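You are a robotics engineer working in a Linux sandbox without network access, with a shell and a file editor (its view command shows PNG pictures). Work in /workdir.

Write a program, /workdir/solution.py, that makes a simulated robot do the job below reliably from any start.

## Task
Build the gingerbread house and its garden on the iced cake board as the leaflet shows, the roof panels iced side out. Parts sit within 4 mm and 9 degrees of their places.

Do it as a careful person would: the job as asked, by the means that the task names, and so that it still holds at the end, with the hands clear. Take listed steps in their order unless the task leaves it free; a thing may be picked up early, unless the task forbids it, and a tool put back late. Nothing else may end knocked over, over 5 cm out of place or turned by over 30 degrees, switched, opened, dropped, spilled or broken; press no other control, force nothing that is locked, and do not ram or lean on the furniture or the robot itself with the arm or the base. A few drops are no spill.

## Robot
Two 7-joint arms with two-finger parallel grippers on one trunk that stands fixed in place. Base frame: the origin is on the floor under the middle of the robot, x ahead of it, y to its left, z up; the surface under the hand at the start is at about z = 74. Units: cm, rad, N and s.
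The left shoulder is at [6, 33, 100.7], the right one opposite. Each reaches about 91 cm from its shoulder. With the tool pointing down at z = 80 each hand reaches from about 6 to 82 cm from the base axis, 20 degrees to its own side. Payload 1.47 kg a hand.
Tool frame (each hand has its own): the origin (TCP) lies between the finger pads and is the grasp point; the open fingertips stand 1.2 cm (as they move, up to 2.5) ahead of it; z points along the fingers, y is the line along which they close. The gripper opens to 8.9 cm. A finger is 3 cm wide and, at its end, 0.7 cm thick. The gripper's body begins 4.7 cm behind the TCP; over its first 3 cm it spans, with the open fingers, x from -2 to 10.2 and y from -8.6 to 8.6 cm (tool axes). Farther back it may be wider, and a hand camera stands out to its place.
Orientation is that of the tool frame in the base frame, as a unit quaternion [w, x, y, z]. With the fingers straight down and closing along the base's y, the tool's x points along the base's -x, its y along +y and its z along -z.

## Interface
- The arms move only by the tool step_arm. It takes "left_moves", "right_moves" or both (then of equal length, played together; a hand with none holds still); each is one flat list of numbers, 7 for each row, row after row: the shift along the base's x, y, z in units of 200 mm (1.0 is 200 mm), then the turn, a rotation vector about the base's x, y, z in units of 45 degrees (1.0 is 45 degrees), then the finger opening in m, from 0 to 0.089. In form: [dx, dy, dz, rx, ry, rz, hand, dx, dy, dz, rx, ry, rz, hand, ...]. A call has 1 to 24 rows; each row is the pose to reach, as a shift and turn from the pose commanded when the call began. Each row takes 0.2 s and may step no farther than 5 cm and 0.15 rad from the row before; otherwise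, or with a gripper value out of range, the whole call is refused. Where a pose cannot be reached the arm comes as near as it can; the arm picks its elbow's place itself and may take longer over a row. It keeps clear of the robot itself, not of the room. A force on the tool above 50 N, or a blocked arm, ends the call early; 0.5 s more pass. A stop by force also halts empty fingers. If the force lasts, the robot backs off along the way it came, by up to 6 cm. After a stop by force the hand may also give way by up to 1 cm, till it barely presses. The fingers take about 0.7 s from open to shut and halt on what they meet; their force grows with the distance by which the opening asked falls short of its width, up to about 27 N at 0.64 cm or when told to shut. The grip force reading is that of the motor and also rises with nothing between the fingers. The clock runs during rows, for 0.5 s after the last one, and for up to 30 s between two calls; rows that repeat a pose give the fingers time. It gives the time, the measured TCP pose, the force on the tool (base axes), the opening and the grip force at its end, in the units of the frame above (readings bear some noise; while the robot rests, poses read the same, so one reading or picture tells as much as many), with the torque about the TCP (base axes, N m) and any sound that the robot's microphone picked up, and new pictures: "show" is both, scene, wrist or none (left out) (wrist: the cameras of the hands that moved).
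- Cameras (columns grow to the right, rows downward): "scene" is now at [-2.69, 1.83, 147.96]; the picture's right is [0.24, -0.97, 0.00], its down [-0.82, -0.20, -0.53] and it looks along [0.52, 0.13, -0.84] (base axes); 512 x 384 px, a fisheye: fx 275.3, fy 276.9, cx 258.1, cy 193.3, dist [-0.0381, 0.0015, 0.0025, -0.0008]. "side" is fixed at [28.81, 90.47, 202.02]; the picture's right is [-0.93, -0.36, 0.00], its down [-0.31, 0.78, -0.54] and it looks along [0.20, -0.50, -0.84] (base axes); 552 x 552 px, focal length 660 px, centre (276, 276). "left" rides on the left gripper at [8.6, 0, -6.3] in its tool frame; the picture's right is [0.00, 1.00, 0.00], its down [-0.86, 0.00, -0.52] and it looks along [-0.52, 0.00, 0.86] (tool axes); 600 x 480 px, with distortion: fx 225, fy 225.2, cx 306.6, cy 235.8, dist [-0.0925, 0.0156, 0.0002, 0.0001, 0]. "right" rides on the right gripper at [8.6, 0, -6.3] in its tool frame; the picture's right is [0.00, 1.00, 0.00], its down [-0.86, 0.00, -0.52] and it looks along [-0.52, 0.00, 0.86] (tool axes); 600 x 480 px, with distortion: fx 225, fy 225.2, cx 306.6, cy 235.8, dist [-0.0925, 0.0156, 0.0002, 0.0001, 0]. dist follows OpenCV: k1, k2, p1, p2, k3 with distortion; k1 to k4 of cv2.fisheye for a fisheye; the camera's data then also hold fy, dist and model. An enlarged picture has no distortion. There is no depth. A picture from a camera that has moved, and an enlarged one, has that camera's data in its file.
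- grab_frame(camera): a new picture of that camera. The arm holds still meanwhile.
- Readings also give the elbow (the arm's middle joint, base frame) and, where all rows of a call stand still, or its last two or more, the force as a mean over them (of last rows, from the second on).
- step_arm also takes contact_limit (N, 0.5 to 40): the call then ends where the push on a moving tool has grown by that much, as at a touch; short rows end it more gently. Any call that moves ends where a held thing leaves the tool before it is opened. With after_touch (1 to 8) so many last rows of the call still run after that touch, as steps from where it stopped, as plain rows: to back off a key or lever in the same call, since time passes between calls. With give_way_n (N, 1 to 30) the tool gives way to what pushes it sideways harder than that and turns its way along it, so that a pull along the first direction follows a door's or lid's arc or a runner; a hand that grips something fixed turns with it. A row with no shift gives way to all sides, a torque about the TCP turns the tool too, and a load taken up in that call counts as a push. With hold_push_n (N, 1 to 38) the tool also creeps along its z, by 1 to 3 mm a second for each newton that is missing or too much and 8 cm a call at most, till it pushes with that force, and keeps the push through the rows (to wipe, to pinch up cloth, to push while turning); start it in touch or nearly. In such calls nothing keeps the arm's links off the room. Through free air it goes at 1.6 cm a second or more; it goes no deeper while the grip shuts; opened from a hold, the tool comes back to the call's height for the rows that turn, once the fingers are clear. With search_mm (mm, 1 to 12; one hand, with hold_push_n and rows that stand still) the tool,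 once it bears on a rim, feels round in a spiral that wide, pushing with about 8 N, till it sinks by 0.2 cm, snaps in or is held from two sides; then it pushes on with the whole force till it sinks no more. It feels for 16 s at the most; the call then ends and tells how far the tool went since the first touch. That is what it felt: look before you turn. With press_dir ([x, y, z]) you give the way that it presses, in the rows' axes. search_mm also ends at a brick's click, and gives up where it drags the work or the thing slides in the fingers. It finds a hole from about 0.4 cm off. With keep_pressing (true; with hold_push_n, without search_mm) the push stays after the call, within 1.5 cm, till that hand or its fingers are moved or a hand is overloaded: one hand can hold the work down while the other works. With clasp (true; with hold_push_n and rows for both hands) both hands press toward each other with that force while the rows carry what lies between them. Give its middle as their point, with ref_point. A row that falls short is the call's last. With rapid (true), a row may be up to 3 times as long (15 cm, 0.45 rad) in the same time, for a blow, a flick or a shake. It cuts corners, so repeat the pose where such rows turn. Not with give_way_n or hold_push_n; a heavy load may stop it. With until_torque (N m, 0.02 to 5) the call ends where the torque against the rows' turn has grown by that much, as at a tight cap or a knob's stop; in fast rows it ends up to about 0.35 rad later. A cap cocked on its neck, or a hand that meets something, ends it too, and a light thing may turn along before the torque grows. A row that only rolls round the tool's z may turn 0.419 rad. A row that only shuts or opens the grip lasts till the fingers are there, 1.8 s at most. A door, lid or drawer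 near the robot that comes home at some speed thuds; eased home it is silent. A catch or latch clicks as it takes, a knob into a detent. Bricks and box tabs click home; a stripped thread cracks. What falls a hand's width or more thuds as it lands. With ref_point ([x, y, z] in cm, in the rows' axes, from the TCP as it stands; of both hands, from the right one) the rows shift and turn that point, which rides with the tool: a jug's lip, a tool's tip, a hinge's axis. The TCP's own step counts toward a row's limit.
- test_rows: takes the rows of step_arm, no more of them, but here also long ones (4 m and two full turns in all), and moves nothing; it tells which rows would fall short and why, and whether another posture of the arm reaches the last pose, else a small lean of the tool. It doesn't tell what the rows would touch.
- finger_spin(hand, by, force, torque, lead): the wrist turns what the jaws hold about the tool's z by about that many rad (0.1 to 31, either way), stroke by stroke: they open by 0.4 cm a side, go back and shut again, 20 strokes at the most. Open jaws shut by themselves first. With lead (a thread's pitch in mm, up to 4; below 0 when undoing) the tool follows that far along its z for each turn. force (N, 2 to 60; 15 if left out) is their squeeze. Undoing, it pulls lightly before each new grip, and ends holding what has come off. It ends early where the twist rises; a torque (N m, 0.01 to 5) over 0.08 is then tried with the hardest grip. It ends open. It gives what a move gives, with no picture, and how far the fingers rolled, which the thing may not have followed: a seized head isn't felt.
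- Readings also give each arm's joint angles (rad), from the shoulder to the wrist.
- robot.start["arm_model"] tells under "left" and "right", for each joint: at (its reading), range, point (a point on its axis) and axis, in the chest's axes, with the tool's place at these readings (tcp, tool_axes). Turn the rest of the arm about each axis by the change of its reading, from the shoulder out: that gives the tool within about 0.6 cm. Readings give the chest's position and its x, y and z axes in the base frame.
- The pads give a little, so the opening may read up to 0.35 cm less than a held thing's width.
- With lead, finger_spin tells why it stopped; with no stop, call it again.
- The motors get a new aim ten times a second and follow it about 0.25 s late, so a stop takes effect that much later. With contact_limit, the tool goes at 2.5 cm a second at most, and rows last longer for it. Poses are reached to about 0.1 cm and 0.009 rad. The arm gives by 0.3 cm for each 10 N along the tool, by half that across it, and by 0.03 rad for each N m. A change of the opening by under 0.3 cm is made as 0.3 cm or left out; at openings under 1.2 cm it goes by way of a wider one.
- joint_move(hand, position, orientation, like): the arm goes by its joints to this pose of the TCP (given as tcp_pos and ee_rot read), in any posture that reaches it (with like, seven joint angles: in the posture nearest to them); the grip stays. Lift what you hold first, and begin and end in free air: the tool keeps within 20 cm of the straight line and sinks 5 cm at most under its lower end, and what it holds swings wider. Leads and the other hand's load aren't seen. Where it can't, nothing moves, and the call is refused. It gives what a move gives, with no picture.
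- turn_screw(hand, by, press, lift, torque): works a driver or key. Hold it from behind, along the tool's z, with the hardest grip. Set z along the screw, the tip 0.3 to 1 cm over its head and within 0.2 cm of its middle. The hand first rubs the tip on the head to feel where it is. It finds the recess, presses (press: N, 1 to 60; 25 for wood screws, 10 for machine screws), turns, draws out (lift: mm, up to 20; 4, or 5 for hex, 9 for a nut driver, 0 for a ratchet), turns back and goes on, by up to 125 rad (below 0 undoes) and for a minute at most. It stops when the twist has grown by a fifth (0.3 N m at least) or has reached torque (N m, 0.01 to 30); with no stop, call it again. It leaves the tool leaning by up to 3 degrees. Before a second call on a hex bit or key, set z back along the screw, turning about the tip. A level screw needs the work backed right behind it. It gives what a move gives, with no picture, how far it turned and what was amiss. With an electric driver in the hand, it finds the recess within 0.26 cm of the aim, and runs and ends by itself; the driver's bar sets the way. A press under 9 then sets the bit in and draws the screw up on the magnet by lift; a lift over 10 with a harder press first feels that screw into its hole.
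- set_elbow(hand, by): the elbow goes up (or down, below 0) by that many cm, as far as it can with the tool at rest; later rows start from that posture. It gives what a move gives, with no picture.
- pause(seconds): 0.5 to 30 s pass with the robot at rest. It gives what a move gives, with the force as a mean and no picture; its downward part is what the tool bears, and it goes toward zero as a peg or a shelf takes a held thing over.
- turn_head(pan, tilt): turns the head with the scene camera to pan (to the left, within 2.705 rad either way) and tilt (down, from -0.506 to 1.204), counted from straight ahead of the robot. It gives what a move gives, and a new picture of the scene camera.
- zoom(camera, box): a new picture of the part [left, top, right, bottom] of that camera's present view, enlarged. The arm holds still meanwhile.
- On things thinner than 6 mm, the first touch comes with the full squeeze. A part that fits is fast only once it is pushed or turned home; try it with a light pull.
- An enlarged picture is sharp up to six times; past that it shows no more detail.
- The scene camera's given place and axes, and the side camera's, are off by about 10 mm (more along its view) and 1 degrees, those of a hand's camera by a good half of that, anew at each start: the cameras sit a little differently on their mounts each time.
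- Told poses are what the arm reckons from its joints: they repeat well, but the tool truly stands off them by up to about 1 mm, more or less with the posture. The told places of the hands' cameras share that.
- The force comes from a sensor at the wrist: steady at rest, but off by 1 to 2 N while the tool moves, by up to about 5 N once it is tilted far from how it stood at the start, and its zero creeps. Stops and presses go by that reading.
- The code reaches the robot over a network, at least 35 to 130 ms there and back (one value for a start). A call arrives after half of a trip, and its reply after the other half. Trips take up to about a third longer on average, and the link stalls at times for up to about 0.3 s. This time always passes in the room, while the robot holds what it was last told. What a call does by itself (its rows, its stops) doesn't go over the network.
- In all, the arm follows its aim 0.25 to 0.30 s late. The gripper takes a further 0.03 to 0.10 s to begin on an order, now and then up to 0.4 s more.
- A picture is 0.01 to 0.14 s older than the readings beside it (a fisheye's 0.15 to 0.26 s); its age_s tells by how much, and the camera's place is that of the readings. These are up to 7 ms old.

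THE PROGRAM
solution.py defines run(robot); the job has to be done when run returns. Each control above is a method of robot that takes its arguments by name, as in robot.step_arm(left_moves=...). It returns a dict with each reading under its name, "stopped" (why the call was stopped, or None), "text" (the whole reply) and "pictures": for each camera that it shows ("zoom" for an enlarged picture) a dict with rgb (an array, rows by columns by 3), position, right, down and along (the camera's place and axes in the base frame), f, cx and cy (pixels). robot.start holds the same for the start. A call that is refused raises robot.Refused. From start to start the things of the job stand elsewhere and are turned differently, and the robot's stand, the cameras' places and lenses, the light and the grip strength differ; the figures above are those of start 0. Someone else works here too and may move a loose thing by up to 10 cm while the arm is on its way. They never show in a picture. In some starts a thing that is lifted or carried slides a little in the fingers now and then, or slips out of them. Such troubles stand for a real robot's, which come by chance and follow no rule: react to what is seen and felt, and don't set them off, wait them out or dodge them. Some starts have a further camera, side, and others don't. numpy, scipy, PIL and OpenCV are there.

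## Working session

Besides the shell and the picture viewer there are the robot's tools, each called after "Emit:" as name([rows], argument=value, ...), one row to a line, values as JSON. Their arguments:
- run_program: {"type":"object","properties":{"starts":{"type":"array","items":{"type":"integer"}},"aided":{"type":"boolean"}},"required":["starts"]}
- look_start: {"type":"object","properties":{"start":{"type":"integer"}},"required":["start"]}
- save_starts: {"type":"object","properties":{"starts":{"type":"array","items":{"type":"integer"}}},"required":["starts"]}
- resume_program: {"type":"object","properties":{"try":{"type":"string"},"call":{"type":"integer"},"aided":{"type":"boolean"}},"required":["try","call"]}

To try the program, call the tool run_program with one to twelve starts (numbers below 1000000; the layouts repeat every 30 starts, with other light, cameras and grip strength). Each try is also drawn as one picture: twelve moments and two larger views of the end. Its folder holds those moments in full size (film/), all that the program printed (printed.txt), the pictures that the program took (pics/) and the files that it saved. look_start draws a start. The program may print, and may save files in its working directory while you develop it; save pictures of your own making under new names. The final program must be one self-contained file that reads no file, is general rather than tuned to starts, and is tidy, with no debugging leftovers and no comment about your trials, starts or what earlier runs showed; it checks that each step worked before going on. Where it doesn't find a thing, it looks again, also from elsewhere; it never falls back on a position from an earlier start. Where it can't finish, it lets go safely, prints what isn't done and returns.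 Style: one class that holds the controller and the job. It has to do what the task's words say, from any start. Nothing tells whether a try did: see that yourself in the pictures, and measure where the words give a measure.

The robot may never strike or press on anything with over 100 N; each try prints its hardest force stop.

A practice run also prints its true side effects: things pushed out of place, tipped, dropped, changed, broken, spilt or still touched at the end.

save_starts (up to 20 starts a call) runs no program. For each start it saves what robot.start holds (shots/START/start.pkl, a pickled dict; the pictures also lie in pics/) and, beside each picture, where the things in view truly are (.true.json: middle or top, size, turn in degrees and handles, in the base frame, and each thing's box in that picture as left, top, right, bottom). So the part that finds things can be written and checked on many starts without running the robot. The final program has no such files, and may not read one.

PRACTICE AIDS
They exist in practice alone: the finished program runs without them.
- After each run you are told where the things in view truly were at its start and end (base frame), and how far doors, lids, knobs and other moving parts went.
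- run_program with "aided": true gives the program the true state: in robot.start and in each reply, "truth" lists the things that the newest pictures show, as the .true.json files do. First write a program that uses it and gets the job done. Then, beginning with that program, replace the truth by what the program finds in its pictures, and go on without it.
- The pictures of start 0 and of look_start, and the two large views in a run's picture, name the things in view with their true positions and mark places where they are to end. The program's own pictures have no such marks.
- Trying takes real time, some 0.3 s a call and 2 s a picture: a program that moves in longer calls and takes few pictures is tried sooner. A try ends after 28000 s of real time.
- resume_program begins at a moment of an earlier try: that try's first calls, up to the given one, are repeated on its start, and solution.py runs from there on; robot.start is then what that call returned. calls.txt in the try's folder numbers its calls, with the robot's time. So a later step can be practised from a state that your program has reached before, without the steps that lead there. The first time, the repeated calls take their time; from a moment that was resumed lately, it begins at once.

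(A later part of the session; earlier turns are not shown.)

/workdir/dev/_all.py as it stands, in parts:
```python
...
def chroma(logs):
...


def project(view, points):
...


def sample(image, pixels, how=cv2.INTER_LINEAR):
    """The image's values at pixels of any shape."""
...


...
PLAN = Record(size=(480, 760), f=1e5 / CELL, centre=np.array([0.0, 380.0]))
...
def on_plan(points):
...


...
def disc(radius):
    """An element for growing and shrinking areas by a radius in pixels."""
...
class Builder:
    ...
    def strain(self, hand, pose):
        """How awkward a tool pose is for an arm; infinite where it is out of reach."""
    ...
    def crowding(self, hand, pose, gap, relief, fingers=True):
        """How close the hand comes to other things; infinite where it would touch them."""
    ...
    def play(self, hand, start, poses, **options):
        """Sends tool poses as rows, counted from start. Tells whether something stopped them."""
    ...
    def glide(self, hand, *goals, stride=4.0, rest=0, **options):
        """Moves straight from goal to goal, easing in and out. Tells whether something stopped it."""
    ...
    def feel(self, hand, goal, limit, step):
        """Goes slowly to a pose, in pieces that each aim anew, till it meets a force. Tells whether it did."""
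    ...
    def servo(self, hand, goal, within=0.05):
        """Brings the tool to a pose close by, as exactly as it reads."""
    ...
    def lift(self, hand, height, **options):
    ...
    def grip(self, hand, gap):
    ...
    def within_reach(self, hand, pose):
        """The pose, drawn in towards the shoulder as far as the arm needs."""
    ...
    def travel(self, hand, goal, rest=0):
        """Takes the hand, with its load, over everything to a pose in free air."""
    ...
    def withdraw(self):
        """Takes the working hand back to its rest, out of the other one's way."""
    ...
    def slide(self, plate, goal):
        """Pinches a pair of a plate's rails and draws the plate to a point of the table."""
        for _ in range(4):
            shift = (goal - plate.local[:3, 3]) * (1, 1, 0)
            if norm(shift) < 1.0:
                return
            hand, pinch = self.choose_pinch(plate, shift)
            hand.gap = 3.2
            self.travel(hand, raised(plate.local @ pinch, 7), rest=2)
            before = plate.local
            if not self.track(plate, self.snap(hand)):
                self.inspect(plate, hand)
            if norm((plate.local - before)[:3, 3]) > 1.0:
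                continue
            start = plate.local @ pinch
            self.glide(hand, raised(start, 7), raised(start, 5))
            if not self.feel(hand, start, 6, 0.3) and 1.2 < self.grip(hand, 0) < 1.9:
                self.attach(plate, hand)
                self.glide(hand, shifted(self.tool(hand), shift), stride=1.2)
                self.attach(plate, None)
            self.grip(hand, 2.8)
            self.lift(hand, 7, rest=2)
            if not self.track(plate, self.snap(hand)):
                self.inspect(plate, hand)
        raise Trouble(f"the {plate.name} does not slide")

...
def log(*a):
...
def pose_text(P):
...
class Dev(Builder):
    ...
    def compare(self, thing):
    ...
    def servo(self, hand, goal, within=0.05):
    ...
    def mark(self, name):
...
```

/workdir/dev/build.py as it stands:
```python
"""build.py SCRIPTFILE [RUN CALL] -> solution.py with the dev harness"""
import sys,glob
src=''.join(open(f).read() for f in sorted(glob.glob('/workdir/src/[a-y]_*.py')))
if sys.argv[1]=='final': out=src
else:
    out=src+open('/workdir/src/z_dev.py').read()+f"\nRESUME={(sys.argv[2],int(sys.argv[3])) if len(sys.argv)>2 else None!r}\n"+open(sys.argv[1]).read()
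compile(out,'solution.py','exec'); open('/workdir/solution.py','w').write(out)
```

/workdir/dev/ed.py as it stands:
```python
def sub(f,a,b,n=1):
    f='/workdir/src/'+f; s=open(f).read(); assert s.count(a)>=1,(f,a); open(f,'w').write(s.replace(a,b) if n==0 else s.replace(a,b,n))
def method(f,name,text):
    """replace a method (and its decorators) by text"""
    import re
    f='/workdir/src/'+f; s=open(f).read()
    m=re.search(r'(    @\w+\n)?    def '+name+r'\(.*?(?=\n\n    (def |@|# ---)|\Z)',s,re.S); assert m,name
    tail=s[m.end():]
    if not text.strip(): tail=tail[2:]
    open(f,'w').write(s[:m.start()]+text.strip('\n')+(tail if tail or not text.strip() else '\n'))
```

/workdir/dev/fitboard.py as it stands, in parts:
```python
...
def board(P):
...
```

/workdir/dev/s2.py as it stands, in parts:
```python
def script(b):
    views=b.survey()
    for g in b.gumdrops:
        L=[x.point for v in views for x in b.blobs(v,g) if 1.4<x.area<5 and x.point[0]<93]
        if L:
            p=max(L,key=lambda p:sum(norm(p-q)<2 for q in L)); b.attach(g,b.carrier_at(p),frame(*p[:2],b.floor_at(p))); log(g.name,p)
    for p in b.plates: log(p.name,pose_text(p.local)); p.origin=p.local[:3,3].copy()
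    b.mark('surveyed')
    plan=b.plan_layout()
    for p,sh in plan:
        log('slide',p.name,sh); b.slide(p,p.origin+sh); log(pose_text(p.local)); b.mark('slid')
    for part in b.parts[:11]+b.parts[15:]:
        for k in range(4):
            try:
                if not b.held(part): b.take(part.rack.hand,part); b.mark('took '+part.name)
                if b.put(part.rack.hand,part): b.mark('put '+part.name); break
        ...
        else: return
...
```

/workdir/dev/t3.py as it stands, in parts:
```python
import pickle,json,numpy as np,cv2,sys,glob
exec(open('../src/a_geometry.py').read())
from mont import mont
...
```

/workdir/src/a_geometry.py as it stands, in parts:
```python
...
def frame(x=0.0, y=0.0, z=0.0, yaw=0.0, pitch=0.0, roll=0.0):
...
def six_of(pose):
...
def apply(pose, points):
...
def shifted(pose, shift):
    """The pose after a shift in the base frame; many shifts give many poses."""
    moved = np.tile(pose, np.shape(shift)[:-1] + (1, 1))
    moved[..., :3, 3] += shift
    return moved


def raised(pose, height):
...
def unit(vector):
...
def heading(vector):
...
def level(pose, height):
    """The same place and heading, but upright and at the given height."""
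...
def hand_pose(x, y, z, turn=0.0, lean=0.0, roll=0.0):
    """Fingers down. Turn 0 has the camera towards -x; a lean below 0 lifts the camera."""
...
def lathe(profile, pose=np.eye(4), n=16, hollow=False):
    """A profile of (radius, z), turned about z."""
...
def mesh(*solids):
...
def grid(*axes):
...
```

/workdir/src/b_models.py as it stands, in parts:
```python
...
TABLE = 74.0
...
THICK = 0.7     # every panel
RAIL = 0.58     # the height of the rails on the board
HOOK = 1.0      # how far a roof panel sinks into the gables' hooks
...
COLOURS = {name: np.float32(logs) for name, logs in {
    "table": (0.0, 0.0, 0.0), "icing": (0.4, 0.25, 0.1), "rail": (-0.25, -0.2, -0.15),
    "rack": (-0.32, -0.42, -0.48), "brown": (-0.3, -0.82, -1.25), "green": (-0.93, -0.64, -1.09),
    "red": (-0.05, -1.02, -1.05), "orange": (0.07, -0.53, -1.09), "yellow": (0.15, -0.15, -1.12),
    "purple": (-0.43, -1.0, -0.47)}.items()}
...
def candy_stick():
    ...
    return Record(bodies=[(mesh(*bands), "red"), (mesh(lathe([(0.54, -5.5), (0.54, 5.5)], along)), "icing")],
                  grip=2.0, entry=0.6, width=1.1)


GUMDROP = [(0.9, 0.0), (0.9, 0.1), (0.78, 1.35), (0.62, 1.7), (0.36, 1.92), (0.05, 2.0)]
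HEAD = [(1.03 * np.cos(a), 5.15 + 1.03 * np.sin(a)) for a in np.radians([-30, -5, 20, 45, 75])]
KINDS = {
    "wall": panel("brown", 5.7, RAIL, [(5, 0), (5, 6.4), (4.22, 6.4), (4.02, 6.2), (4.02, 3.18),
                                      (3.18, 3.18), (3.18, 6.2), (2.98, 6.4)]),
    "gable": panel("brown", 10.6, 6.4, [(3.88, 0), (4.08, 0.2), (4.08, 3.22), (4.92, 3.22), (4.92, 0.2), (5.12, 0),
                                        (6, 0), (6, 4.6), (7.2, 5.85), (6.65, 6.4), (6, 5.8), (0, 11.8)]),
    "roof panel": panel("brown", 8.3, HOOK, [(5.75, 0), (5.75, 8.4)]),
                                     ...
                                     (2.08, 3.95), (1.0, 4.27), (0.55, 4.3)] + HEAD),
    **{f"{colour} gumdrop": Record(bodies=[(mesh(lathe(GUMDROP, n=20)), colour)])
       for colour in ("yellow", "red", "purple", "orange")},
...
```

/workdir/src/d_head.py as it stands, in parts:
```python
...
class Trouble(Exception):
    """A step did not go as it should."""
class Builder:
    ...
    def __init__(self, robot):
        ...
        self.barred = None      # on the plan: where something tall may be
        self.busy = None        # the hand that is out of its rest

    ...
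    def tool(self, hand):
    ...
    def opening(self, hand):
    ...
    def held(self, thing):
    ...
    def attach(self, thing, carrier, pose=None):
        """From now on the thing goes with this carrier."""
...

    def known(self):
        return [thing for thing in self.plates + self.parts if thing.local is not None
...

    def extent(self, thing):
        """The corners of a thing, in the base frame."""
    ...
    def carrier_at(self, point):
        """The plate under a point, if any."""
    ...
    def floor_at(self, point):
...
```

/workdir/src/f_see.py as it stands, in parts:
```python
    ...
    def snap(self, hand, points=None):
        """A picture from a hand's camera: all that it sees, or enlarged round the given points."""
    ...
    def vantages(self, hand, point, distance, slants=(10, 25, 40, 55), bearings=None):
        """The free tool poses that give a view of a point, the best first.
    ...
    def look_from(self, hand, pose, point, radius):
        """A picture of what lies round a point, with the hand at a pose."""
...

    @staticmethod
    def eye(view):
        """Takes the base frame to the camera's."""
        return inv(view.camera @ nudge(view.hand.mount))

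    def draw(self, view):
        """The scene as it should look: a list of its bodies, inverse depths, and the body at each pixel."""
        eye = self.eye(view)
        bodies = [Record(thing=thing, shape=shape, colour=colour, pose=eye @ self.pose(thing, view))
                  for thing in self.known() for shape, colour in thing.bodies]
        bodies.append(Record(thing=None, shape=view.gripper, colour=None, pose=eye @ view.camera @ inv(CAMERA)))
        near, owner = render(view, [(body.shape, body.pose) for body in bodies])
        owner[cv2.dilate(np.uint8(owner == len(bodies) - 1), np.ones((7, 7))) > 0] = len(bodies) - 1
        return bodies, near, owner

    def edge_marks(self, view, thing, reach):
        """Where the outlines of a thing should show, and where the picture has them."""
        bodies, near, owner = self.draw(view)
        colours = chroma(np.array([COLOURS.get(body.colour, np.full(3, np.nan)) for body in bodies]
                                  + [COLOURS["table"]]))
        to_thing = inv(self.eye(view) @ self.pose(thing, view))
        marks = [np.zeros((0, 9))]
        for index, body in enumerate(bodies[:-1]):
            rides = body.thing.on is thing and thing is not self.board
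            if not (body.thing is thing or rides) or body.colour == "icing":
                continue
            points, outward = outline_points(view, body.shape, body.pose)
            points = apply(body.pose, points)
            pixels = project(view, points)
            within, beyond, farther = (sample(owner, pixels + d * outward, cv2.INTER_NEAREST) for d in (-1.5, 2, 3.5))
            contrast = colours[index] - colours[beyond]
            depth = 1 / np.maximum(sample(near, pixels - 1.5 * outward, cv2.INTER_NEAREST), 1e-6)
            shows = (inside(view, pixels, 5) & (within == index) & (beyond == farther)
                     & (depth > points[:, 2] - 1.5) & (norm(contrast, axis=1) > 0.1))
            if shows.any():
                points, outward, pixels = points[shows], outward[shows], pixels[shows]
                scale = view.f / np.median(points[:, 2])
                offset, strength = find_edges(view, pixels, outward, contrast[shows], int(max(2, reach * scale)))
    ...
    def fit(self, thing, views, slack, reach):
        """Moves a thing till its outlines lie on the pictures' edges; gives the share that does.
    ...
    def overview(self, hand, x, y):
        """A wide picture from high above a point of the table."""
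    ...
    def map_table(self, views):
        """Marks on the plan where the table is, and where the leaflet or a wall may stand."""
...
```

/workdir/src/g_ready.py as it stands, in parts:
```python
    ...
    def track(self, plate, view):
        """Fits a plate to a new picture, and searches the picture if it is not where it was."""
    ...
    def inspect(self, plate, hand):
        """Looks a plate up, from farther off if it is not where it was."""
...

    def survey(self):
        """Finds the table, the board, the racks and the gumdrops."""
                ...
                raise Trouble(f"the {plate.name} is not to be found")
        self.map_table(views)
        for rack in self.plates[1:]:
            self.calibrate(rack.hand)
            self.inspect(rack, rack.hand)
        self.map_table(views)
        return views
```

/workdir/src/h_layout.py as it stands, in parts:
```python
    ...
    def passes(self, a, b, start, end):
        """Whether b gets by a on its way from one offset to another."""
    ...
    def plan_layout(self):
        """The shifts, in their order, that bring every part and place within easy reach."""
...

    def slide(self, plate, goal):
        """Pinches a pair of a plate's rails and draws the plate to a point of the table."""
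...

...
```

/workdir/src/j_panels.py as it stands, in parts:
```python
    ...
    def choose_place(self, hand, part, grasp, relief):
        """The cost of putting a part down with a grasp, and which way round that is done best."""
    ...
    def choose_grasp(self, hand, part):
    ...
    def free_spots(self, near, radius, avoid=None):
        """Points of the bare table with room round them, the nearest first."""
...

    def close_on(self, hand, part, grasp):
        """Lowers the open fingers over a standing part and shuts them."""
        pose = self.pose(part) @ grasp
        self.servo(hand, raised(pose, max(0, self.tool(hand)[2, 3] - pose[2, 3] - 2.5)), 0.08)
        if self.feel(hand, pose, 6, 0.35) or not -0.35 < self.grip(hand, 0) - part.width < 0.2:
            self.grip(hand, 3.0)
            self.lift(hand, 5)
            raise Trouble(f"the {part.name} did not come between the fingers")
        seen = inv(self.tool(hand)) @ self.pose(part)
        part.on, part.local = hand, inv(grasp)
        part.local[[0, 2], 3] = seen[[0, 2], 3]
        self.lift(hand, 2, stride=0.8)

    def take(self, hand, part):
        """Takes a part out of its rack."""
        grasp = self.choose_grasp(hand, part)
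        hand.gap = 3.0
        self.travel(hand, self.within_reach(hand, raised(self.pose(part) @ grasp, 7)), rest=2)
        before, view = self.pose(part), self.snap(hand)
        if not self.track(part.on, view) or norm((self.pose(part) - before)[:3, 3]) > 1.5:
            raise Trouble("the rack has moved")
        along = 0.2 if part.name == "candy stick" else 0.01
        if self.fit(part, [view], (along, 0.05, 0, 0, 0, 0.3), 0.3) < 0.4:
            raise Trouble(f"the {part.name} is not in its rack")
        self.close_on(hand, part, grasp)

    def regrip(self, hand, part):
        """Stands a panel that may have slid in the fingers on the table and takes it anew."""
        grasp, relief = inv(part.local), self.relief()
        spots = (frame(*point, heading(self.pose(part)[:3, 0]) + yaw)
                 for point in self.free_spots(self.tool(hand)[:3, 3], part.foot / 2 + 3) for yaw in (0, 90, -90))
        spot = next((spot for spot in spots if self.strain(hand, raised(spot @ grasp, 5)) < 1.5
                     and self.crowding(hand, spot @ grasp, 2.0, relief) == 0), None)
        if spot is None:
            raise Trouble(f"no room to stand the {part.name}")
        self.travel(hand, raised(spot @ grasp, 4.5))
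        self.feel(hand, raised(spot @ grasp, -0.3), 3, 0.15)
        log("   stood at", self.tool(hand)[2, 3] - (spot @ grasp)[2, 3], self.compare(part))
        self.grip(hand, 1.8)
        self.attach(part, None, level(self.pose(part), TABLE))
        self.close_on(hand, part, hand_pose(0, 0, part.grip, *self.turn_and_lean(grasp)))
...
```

View /workdir/pics/m.png

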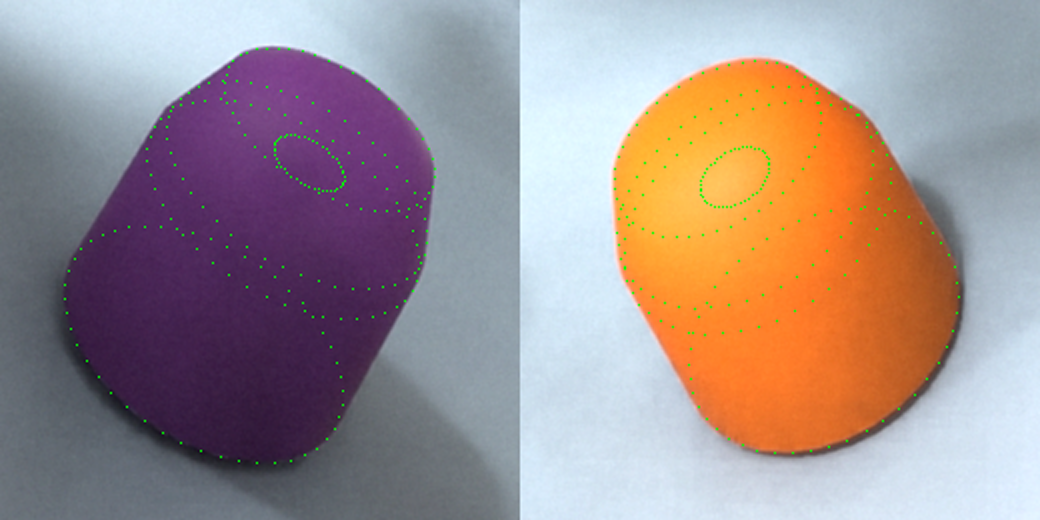

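```bash
cd /workdir/dev; python - <<'EOF'
from ed import *
sub('a_geometry.py','''    moved = np.tile(pose, np.shape(shift)[:-1] + (1, 1))
    moved[..., :3, 3] += shift
    return moved
''','''    offset = np.zeros(np.shape(shift)[:-1] + (4, 4))
    offset[..., :3, 3] = shift
    return pose + offset
''')
sub('b_models.py','GUMDROP = [(0.9, 0.0), (0.9, 0.1), (0.78, 1.35), (0.62, 1.7), (0.36, 1.92), (0.05, 2.0)]',
 'GUMDROP = [(0.895, 0.0), (0.84, 1.15), (0.65, 1.62), (0.3, 1.8)]\nWAIST = 0.7     # the height on a gumdrop at which it is held')
sub('b_models.py','Record(bodies=[(mesh(lathe(GUMDROP, n=20)), colour)])','Record(bodies=[(mesh(lathe(GUMDROP, n=24)), colour)], entry=0.27, width=1.75)')
sub('d_head.py','''    def known(self):''','''    def middle(self, thing):
        corners = self.extent(thing)
        return (corners.min(0) + corners.max(0)) / 2

    def known(self):''')
method('f_see.py','blobs','''
    @staticmethod
    def coloured(view, colour):
        """The pixels that have a colour."""
        tones = chroma(view.logs - view.hand.tint)
        strength = tones @ np.float32(unit(chroma(COLOURS[colour])))
        return (strength > 0.45 * norm(chroma(COLOURS[colour]))) & (strength > 0.975 * norm(tones, axis=-1))

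    def coverage(self, view, part):
        """The share of the pixels where a part should show that have its colour."""
        bodies, _, owner = self.draw(view)
        mine = owner == next(index for index, body in enumerate(bodies) if body.thing is part)
        return np.sum(self.coloured(view, part.bodies[0][1]) & mine) / (np.sum(mine) + 10)

    def blobs(self, view, part):
        """Where patches of a gumdrop's colour and size lie that nothing known explains, the likeliest first."""
        colour = part.bodies[0][1]
        bodies, _, owner = self.draw(view)
        alike = [index for index, body in enumerate(bodies) if body.thing is not part and body.colour not in ("icing", "rack")
                 and (body.colour is None or unit(chroma(COLOURS[body.colour])) @ unit(chroma(COLOURS[colour])) > 0.9)]
        eye = inv(self.eye(view))
        explained = cv2.dilate(np.uint8(np.isin(owner, alike)), disc(min(0.45 * view.f / (eye[2, 3] - TABLE), 12)))
        _, _, stats, middles = cv2.connectedComponentsWithStats(np.uint8(self.coloured(view, colour) & (explained == 0)))
        found = []
        for pixels, middle in zip(stats[1:, cv2.CC_STAT_AREA], middles[1:]):
            ray = np.r_[(middle - view.centre) / view.f, 1]
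            way, floor = eye[:3, :3] @ ray, TABLE
            for _ in range(2):
                depth = (floor + 0.8 - eye[2, 3]) / min(way[2], -1e-3)
                point = eye[:3, 3] + depth * way
                floor = self.floor_at(point)
            area = pixels * (depth / view.f) ** 2 / norm(ray)
            if (pixels > 10 and 1.0 < area < 5.0
                    and sample(np.uint8(self.table & ~self.barred), on_plan(point[None]), cv2.INTER_NEAREST)[0]):
                found.append((abs(area - 2.7), point))
        return [point for _, point in sorted(found, key=lambda entry: entry[0])]
''')
open('/workdir/src/k_loose.py','w').write('''

    # ------------------------------------------------------------ the gumdrops

    def rest_poses(self, point):
        """How a gumdrop may rest with its middle at a point, each way with the slack that is left to it."""
        standing = frame(*point[:2], self.floor_at(point))
        lying = [standing @ frame(z=0.85, yaw=yaw, pitch=93) @ frame(z=-0.8) for yaw in range(0, 360, 45)]
        return [(standing, (1, 1, 0, 0, 0, 0))] + [(pose, (0, 1, 1, 30, 0, 0)) for pose in lying]

    def recognise(self, gumdrop, view, point):
        """Fits a gumdrop to a close picture: standing, lying or, failing that, leaning on something."""
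        results = []
        for free in (False, True):
            for pose, slack in self.rest_poses(point):
                gumdrop.on, gumdrop.local = None, pose
                support = self.fit(gumdrop, [view], (0.5, 0.5, 0.5, 25, 25, 0) if free else slack, 0.45)
                results.append((support - 0.1 * free, gumdrop.local))
                if support > 0.93:
                    break
            support, pose = max(results, key=lambda result: result[0])
            if support > 0.75:
                break
        self.attach(gumdrop, self.carrier_at(point), pose)
        if support < 0.5:
            gumdrop.on = gumdrop.local = None
        return support >= 0.5

    def free_hands(self, point):
        """The hands that hold nothing, the one that is handier for a point first."""
        hands = [hand for hand in self.hands if not any(part.on is hand for part in self.parts)]
        return sorted(hands, key=lambda hand: norm(point - hand.shoulder) - 12 * (hand is self.busy))

    def examine(self, gumdrop, point):
        """Takes a close look at a place. Tells whether the gumdrop is there."""
        for hand in self.free_hands(point):
            hand.gap = 6.0
            for slants in ((30, 40, 50, 60), (0, 10)):
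                gumdrop.on = gumdrop.local = None
                bearings = heading(hand.shoulder - point) + np.array([0, 60, -60, 120, -120, 180])
                pose = next(self.vantages(hand, point, 14, slants, bearings), None)
                if pose is not None:
                    view = self.look_from(hand, pose, point, 5)
                    if any(self.recognise(gumdrop, view, seen) for seen in self.blobs(view, gumdrop)[:2]):
                        return True
            if self.busy is hand:
                break
        return False

    def wide_views(self, near):
        """Pictures of the whole table, one by one, beginning near a point."""
        spots = grid((45, 68), (-45, -15, 15, 45), (TABLE,))
        for spot in sorted(spots, key=lambda spot: norm(spot - near)):
            hand = self.left if spot[1] > 0 else self.right
            if any(hand is free for free in self.free_hands(spot)):
                hand.gap = 8.9
                yield self.overview(hand, *spot[:2])

    def find(self, gumdrop):
        """Finds how a gumdrop lies: where it was last seen, or else anywhere on the table."""
        near = raised(self.plates[2].local, 1)[:3, 3]
        if gumdrop.local is not None:
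            near = self.middle(gumdrop)
            near[2] = self.floor_at(near) + 0.8
            if self.examine(gumdrop, near):
                return
        gumdrop.on = gumdrop.local = None
        for view in self.wide_views(near):
            if any(self.examine(gumdrop, point) for point in self.blobs(view, gumdrop)[:2]):
                return
        raise Trouble(f"the {gumdrop.name} is not to be found")

    def easiest(self, hand, poses, gap, relief):
        """The cost of the best of many tool poses, and that pose."""
        poses = poses.reshape(-1, 4, 4)
        costs = self.strain(hand, poses) + self.strain(hand, raised(poses, 6))
        best, choice = np.inf, None
        for index in np.argsort(costs)[:48]:
            if costs[index] < best:
                cost = costs[index] + self.crowding(hand, raised(poses[index], 0.1), gap, relief)
                if cost < best:
                    best, choice = cost, poses[index]
        return best, choice

    def plan_carry(self, gumdrop, points, rim, tilts):
        """The best way to take a gumdrop and stand it on one of some points: cost, hand, grasp and place.

        The fingertips stay over a rim there. Let go at one of the tilts, it rocks back upright.
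        """
        pose, relief = self.pose(gumdrop), self.relief(gumdrop)
        waist = apply(pose, (0, 0, WAIST))
        turns = np.array([frame(yaw=yaw) for yaw in range(0, 360, 15)])
        facings = [turns] if pose[2, 2] > 0.99 else [frame(yaw=heading(pose[:3, 2]) + yaw)[None] for yaw in (0, 180)]
        best = Record(cost=np.inf)
        for facing, lean, tilt, offset in itertools.product(facings, range(-60, 49, 6), tilts, (0, -0.55, 0.55, -1.1, 1.1)):
            axis = (facing[0] @ hand_pose(0, 0, 0, 0, lean))[:3, :3].T @ pose[:3, 2]
            upright = np.degrees(np.arctan2(-axis[0], -axis[2]))
            onward = upright - np.sign(upright) * tilt
            height = WAIST * np.cos(np.radians(tilt)) + 0.9 * np.sin(np.radians(tilt))
            leans = np.radians([lean, onward])
            rooms = np.array([waist[2] - self.floor_at(waist) - 0.1, height - rim])
            depth = np.min((rooms - 1.5 * np.abs(np.sin(leans)) + offset * np.sin(leans)) / np.cos(leans))
            cost = np.sum(leans ** 2) * 2 + (tilt / 20) ** 2 + offset ** 2 / 3 + (max(0.5 - depth, 0) / 0.2) ** 2
            if abs(onward) > 62 or depth < 0.1 or cost > best.cost:
                continue
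            pad = frame(-offset, 0, depth - 2.5)
            for hand in self.free_hands(waist):
                there, take = self.easiest(hand, shifted(facing @ hand_pose(0, 0, 0, 0, lean) @ pad, waist), 3.0, relief)
                if cost + there < best.cost:
                    goals = shifted(turns @ hand_pose(0, 0, height, 0, onward) @ pad, points[:, None])
                    back, goal = self.easiest(hand, goals, 2.6, relief)
                    total = cost + there + back + 0.3 * (hand is not self.busy)
                    if total < best.cost:
                        best = Record(cost=total, hand=hand, grasp=inv(pose) @ take, place=goal @ inv(take) @ pose)
        return best

    def pick(self, hand, gumdrop, grasp):
        """Looks once more from above the gumdrop, and takes it."""
        hand.gap = 3.0
        self.travel(hand, self.within_reach(hand, raised(self.pose(gumdrop) @ grasp, 7)), rest=2)
        upright = self.pose(gumdrop)[2, 2] > 0.7
        view = self.snap(hand, self.middle(gumdrop) + 3 * grid((-1, 1), (-1, 1), (0,)))
        if self.fit(gumdrop, [view], (0.5, 0.5, 0, 0, 0, 0) if upright else (0, 0.5, 0.5, 10, 0, 0), 0.5) < 0.45:
            raise Trouble(f"the {gumdrop.name} is not where it was")
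        self.close_on(hand, gumdrop, grasp)

    def ferry(self, gumdrop, avoid=None):
        """Stands a gumdrop on a free and handy spot of the table."""
        spots = self.free_spots(np.array([45.0, self.middle(gumdrop)[1] / 2, TABLE]), 5, avoid)
        plan = self.plan_carry(gumdrop, spots[:120:4], 0.1, (0, 15, 30))
        if plan.cost == np.inf:
            raise Trouble(f"no way to take the {gumdrop.name}")
        log("   ferry", plan.cost, plan.hand.name, pose_text(plan.grasp), pose_text(plan.place))
        hand = plan.hand
        self.pick(hand, gumdrop, plan.grasp)
        goal = plan.place @ inv(gumdrop.local)
        self.carry(hand, gumdrop, raised(goal, 4))
        self.feel(hand, raised(goal, -0.05), 3, 0.2)
        self.attach(gumdrop, None, level(plan.place, TABLE))
        self.grip(hand, 3.0)
        self.lift(hand, 6, stride=1.5)

    def plant(self, gumdrop):
        """Stands a gumdrop in its ring, by way of a spot on the table if it lies or is hard to reach."""
        for _ in range(3):
            self.find(gumdrop)
            if self.seated(gumdrop):
                return
            plan = self.plan_carry(gumdrop, (self.board.local @ gumdrop.place)[None, :3, 3], gumdrop.entry + 0.05, (0,))
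            log("   plan", plan.cost, pose_text(self.pose(gumdrop)))
            if plan.cost < np.inf:
                break
            self.ferry(gumdrop)
        else:
            raise Trouble(f"no way to bring the {gumdrop.name} to its ring")
        log("   plant", plan.hand.name, pose_text(plan.grasp), pose_text(plan.place))
        place = inv(self.board.local) @ plan.place
        self.pick(plan.hand, gumdrop, plan.grasp)
        self.put(plan.hand, gumdrop, place)

    def seated(self, gumdrop):
        miss = inv(self.board.local @ gumdrop.place) @ self.pose(gumdrop)
        return norm(miss[:3, 3]) < 0.25 and miss[2, 2] > 0.995
''')
s=open('/workdir/src/j_panels.py').read()
i=s.index('    def close_on(')
s=s[:i]+'''    def close_on(self, hand, part, grasp):
        """Lowers the open fingers over a part and shuts them."""
        pose = self.pose(part) @ grasp
        self.servo(hand, raised(pose, max(0, self.tool(hand)[2, 3] - pose[2, 3] - 2.5)), 0.08)
        if not self.feel(hand, pose, 6, 0.35):
            self.grip(hand, part.width + 0.6)
            if -0.35 < self.grip(hand, 0) - part.width < 0.2:
                seen = inv(self.tool(hand)) @ self.pose(part)
                part.on, part.local = hand, inv(grasp)
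                part.local[[0, 2], 3] = seen[[0, 2], 3]
                log("   gripped", self.opening(hand), self.state[hand.name + "_grasp_force"])
                self.lift(hand, 2, stride=0.8)
                return
        self.grip(hand, 3.0)
        self.lift(hand, 5)
        raise Trouble(f"the {part.name} did not come between the fingers")

    def check_icing(self, hand, part):
        """Looks at a face of a roof panel in its rack, and notes which way round the panel stands."""
        face = apply(self.pose(part), grid(np.arange(-4, 4.1, 0.1), (0,), np.arange(4.5, 7.5, 0.1)))
        for side in (-1, 1):
            normal = side * self.pose(part)[:3, 1]
            pose = next(self.vantages(hand, face.mean(0) + 0.9 * normal, 18, (35, 45, 55), heading(normal) + np.array([0, 25, -25])), None)
            if pose is not None:
                view = self.look_from(hand, pose, face.mean(0), 8)
                brown = sample(np.float32(self.coloured(view, "brown")),
                               project(view, apply(self.eye(view), face + normal * THICK / 2))).mean()
                log("   icing", side, brown, view.n)
                if brown < 0.25:
                    break
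                if (brown < 0.88) != (side < 0):
                    part.local = part.local @ frame(yaw=180)
                return
        raise Trouble("the roof panel's faces are not to be seen")

    def take(self, hand, part):
        """Takes a part out of its rack."""
        hand.gap = 3.0
        if part.name == "roof panel":
            self.check_icing(hand, part)
        grasp = self.choose_grasp(hand, part)
        self.travel(hand, self.within_reach(hand, raised(self.pose(part) @ grasp, 7)), rest=2)
        view = self.confirm(part.rack, hand)
        if part.name == "candy stick":
            self.fit(part, [view], (0.2, 0.05, 0, 0, 0, 0.3), 0.3)
        log("   coverage", self.coverage(view, part), self.compare(part))
        if self.coverage(view, part) < 0.3:
            raise Trouble(f"the {part.name} is not in its rack")
        self.close_on(hand, part, grasp)

    def carry(self, hand, part, goal):
        """Travels with a part, and makes sure that it is still between the fingers."""
        self.travel(hand, self.within_reach(hand, goal), rest=2)
        log("   hover", self.opening(hand), self.compare(part))
        if self.opening(hand) < part.width - 0.35:
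            self.attach(part, None)
            raise Trouble(f"the {part.name} has slipped out of the fingers")

    def regrip(self, hand, part):
        """Stands a panel that may have slid in the fingers on the table and takes it anew."""
        grasp, relief = inv(part.local), self.relief()
        spots = (frame(*point, heading(self.pose(part)[:3, 0]) + yaw)
                 for point in self.free_spots(self.tool(hand)[:3, 3], part.foot / 2 + 3) for yaw in (0, 90, -90))
        spot = next((spot for spot in spots if self.strain(hand, raised(spot @ grasp, 5)) < 1.5
                     and self.crowding(hand, spot @ grasp, 2.0, relief) == 0), None)
        if spot is None:
            raise Trouble(f"no room to stand the {part.name}")
        self.carry(hand, part, raised(spot @ grasp, 4.5))
        self.feel(hand, raised(spot @ grasp, -0.3), 3, 0.15)
        log("   stood at", self.tool(hand)[2, 3] - (spot @ grasp)[2, 3], self.compare(part))
        self.grip(hand, 1.8)
        self.attach(part, None, level(self.pose(part), TABLE))
        self.close_on(hand, part, hand_pose(0, 0, part.grip, *self.turn_and_lean(grasp)))

    @staticmethod
    def turn_and_lean(grasp):
        turn = 180 * round(heading(-grasp[:3, 0]) / 180)
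        return turn, np.degrees(np.arcsin(-grasp[2, 0]))

    def sink(self, hand, part, goal):
        """Lowers the held part into its place, feeling for it on a rim. Tells whether it may be let go."""
        def left_over():
            return self.tool(hand)[2, 3] - goal[2, 3]

        if not self.feel(hand, raised(goal, part.entry + 0.4), 5, 0.35):
            self.servo(hand, raised(goal, part.entry + 0.4))
            self.feel(hand, raised(goal, -0.1), 7 if part.rack else 4, 0.14)
        log("   sank", six_of(inv(goal) @ self.tool(hand)), round(left_over(), 2), self.state[hand.name + "_contact_force"], self.compare(part))
        if part.entry <= RAIL and part.entry / 2 - 0.05 < left_over() < part.entry + 0.2:
            self.play(hand, np.eye(4), [np.eye(4)] * 4, hold_push_n=3, search_mm=5, press_dir=[0, 0, -1])
            log("   searched", six_of(inv(goal) @ self.tool(hand)), round(left_over(), 2), self.state[hand.name + "_contact_force"], self.compare(part))
        return not hasattr(part, "foot") or left_over() < (0.28 if part.entry <= HOOK else 1.0)

    def put(self, hand, part, place):
        """Sets the held part into its place on the board and lets go, unless it does not go in."""
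        def goal():
            return self.board.local @ place @ inv(part.local)

        hover = max(7, part.entry + 3.5)
        self.carry(hand, part, raised(goal(), hover))
        self.confirm(self.board, hand)
        if not self.sink(hand, part, goal()):
            self.glide(hand, self.within_reach(hand, raised(goal(), hover)), stride=1.0)
            self.regrip(hand, part)
            raise Trouble(f"the {part.name} did not go into its place")
        self.attach(part, self.board, self.board.local @ part.place)
        self.grip(hand, part.width + {"roof panel": 0.6, "candy stick": 0.5}.get(part.name, 1.0))
        self.glide(hand, self.tool(hand) @ frame(z=-3.5), stride=0.6)
        self.lift(hand, 3.5, rest=2)
        view = self.confirm(self.board, hand)
        log("   placed", self.coverage(view, part), self.compare(part))
        self.fit(part, [view], (0.5, 0.5, 0.3, 5, 3, 3), 0.5)
        part.local = part.place
        if self.coverage(view, part) < 0.3:
            raise Trouble(f"the {part.name} did not stay in its place")

    def install(self, part):
        """Brings a part from its rack to its place."""
        hand = part.rack.hand
        if not self.held(part):
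            self.take(hand, part)
        cost, place = self.choose_place(hand, part, inv(part.local), self.relief())
        if cost == np.inf:
            raise Trouble(f"no way to place the {part.name}")
        self.put(hand, part, place)
'''
open('/workdir/src/j_panels.py','w').write(s)
sub('b_models.py','grip=2.0, entry=0.6, width=1.1','grip=2.0, entry=HOOK, width=1.1')
sub('g_ready.py','    def survey(self):','''    def confirm(self, plate, hand):
        """A picture from where the hand is, which must show the plate about where it was."""
        before, view = plate.local, self.snap(hand)
        if not self.track(plate, view):
            self.inspect(plate, hand)
        elif np.abs(apply(inv(before) @ plate.local, plate.bodies[0][0].verts) - plate.bodies[0][0].verts).max() < 1.5:
            return view
        raise Trouble(f"the {plate.name} has moved")

    def survey(self):''')
sub('g_ready.py','''        self.map_table(views)
        return views''','''        self.map_table(views)
        for gumdrop in self.gumdrops:
            seen = [point for view in views for point in self.blobs(view, gumdrop)]
            if seen:
                point = max(seen, key=lambda point: sum(norm(point - other) < 2 for other in seen))
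                self.attach(gumdrop, self.carrier_at(point), self.rest_poses(point)[0][0])
            else:
                self.find(gumdrop)
        for plate in self.plates:
            plate.home = plate.local[:3, 3]''')
sub('h_layout.py','    def slide(self, plate, goal):','''    def arrange(self):
        """Draws the board and the racks within easy reach, after clearing gumdrops out of their way."""
        plan = self.plan_layout()
        log("   layout", [(plate.name, shift) for plate, shift in plan])
        swept = np.zeros(PLAN.size[::-1], np.uint8)
        for plate, shift in plan:
            outline = on_plan(np.vstack([self.corners(plate), self.corners(plate) + shift[:2]]))
            cv2.fillConvexPoly(swept, cv2.convexHull(np.int32(outline)), 1)
        for gumdrop in self.gumdrops:
            if gumdrop.on is None and not all(self.passes(gumdrop, plate, 0, shift) for plate, shift in plan):
                self.find(gumdrop)
                self.ferry(gumdrop, swept > 0)
        for plate, shift in plan:
            self.drawn.append(plate)
            self.slide(plate, plate.local[:3, 3] + shift)

    def slide(self, plate, goal):''')
sub('d_head.py','''        self.busy = None ''','''        self.drawn = []         # the plates that were drawn nearer, in that order
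        self.busy = None ''')
open('/workdir/src/m_job.py','w').write('''

    # ------------------------------------------------------------ the whole job

    def persist(self, step, *arguments):
        """Does a step, and begins it anew after a trouble."""
        for tries_left in range(5, -1, -1):
            try:
                return step(*arguments)
            except Trouble as trouble:
                log("TROUBLE", trouble); self.mark("trouble")
                if not tries_left:
                    raise

    def work(self):
        self.persist(self.survey)
        self.mark("surveyed")
        self.persist(self.arrange)
        self.mark("arranged")
        self.build()

    def build(self):
        for part in self.parts:
            if not part.done:
                self.persist(self.install if part.rack else self.plant, part)
                part.done = True
                self.mark("put " + part.name)
        for plate in self.drawn[::-1]:
            self.persist(self.slide, plate, plate.home)
            self.mark("back")
        self.withdraw()
''')
open('/workdir/dev/s5.py','w').write('''def script(b):
    b.survey(); b.mark('surveyed')
    for g in b.gumdrops: log(g.name,pose_text(b.pose(g)))
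    b.arrange(); b.mark('arranged')
    for g in b.gumdrops:
        b.persist(b.plant,g); b.mark('put '+g.name)
''')
open('/workdir/dev/s2.py','w').write('def script(b):\n    b.work()\n')
EOF
cat > t14.py <<'EOF'
import off
from off import *
b,_=seen('019',262); b.right.mount=np.array([-0.12,0.85,-0.19,0.53,0.33,-0.39])
for p in b.parts: p.__dict__.update(vars(KINDS[p.name]))
L=[]; off.log=lambda *a:L.append(a)
for k,n in ((0,248),(1,250),(2,255),(3,262)):
    v=seen('019',n,b)[1]; g=b.gumdrops[k]; t=time.time(); P=b.blobs(v,g); print(g.name,P,b.recognise(g,v,P[0]),pose_text(b.pose(g)),L[-1][0][-80:],time.time()-t)
for g in b.gumdrops:
    t=time.time(); plan=b.plan_carry(g,(b.board.local@g.place)[None,:3,3],0.32,(0,)); print(g.name,plan.cost,time.time()-t)
    if plan.cost<np.inf: print('   ',plan.hand.name,pose_text(plan.grasp),pose_text(plan.place))
    keep=g.local
    for pose,_ in b.rest_poses(b.middle(g))[1:5:2]:
        g.local=pose; t=time.time(); plan=b.plan_carry(g,b.free_spots(np.array([45.,0,74]),5)[:120:4],0.1,(0,15,30)); print('   lying',plan.cost,time.time()-t,plan.cost<np.inf and (plan.hand.name,pose_text(pose@plan.grasp),pose_text(plan.place)))
    g.local=keep
EOF
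python t14.py | cut -c1-220
```

```text
yellow gumdrop [array([ 33.69, -27.29,  74.8 ])] True [ 33.69 -27.3   74.  ] ypr [ 0.  0. -0.] mdrop v[248] reach 0.45 support 1.00 moved [ 0.   -0.01  0.   -0.    0.    0.  ] 0.22595858573913574
red gumdrop [array([58.03, -7.32, 74.8 ])] True [58.03 -7.33 74.  ] ypr [-0. -0.  0.] mdrop v[250] reach 0.45 support 1.00 moved [ 0.   -0.01  0.    0.   -0.   -0.  ] 0.23151135444641113
purple gumdrop [array([81.48, -4.47, 74.8 ])] True [81.69 -4.39 74.  ] ypr [0. 0. 0.] mdrop v[255] reach 0.45 support 1.00 moved [ 0.21  0.08 -0.    0.    0.    0.  ] 0.268280029296875
orange gumdrop [array([81.19, -8.33, 74.8 ])] True [81.36 -8.27 74.  ] ypr [-0. -0. -0.] mdrop v[262] reach 0.45 support 1.00 moved [ 0.17  0.06  0.   -0.   -0.   -0.  ] 0.25905346870422363
yellow gumdrop 8.070440938388352 1.154114007949829
    left [0.73 0.73 3.11] ypr [-135.  -48.  180.] [50.7  11.37 75.5 ] ypr [30.  0. -0.]
   lying 4.69738421980435 0.6876294612884521 ('right', '[ 34.58 -27.3   76.86] ypr [ -0.  12. 180.]', '[32.3  24.83 74.45] ypr [150.  30.  -0.]')
   lying 6.313913626418616 1.1557328701019287 ('right', '[ 33.69 -26.41  76.86] ypr [ 90.  12. 180.]', '[32.3  24.83 74.45] ypr [150.  30.   0.]')
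red gumdrop 6.305276332450019 1.4720892906188965
    right [ 0.17 -0.1   3.24] ypr [-30.  30. 180.] [46.54 10.83 75.5 ] ypr [135.  -0.  -0.]
   lying 8.61419392320771 0.7694382667541504 ('right', '[58.92 -7.33 76.86] ypr [ -0.  12. 180.]', '[32.3  24.83 74.45] ypr [150.  30.  -0.]')
   lying inf 0.5433676242828369 False
purple gumdrop 6.021173176988018 0.3032383918762207
    right [-0.46 -0.12  3.22] ypr [ 15. -36. 180.] [50.1  15.93 75.5 ] ypr [-45.   0.   0.]
   lying inf 0.40741395950317383 False
   lying inf 0.3719303607940674 False
orange gumdrop 5.612308067855786 0.32686495780944824
    right [-0.34 -0.34  3.22] ypr [  45.  -36. -180.] [45.94 15.39 75.5 ] ypr [-75.  -0.  -0.]
   lying inf 0.5564749240875244 False
   lying inf 0.4781355857849121 False
```

```bash
cd /workdir/dev; python - <<'EOF'
from ed import *
sub('k_loose.py','''        The fingertips stay over a rim there. Let go at one of the tilts, it rocks back upright.
''','''        The fingertips stay over a rim there. Let go at one of the tilts, it rocks back upright.
        Without tilts it is only moved, and put down as it lay.
''')
sub('k_loose.py','''        waist = apply(pose, (0, 0, WAIST))
''','''        waist = apply(pose, (0, 0, WAIST))
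        up = pose[:3, 2] if tilts else np.array([0.0, 0.0, 1.0])
''')
sub('k_loose.py','''[turns] if pose[2, 2] > 0.99 else [frame(yaw=heading(pose[:3, 2]) + yaw)[None]''','''[turns] if up[2] > 0.99 else [frame(yaw=heading(up) + yaw)[None]''')
sub('k_loose.py','range(-60, 49, 6), tilts, (0,','range(-60, 49, 6), tilts or [0], (0,')
sub('k_loose.py','[:3, :3].T @ pose[:3, 2]','[:3, :3].T @ up')
sub('k_loose.py','''            height = WAIST * np.cos(np.radians(tilt)) + 0.9 * np.sin(np.radians(tilt))
''','''            height = WAIST * np.cos(np.radians(tilt)) + 0.9 * np.sin(np.radians(tilt)) + 0.16 * (not tilts)
''')
sub('k_loose.py','''        plan = self.plan_carry(gumdrop, spots[:120:4], 0.1, (0, 15, 30))
        if plan.cost == np.inf:
            raise''','''        for tilts in ((0, 15, 30), ()):
            plan = self.plan_carry(gumdrop, spots[:120:4], 0.1, tilts)
            if plan.cost < np.inf:
                break
        else:
            raise''')
sub('k_loose.py','self.attach(gumdrop, None, level(plan.place, TABLE))','self.attach(gumdrop, None, level(plan.place, TABLE) if tilts else plan.place)')
sub('k_loose.py','for _ in range(3):\n            self.find','for _ in range(4):\n            self.find')
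sub('j_panels.py','if -0.35 < self.grip(hand, 0) - part.width < 0.2:','if -0.35 < self.grip(hand, 0) - part.width < (0.2 if part.rack else 0.6):')
EOF
python t14.py | cut -c1-180 | tail -7; cd ..; python dev/build.py dev/s2.py
```

```text
    right [-0.46 -0.12  3.22] ypr [ 15. -36. 180.] [50.1  15.93 75.5 ] ypr [-45.   0.   0.]
   lying inf 0.4683527946472168 False
   lying inf 0.41739797592163086 False
orange gumdrop 5.612308067855786 0.37464308738708496
    right [-0.34 -0.34  3.22] ypr [  45.  -36. -180.] [45.94 15.39 75.5 ] ypr [-75.  -0.  -0.]
   lying inf 0.6751205921173096 False
   lying inf 0.502108097076416 False
```

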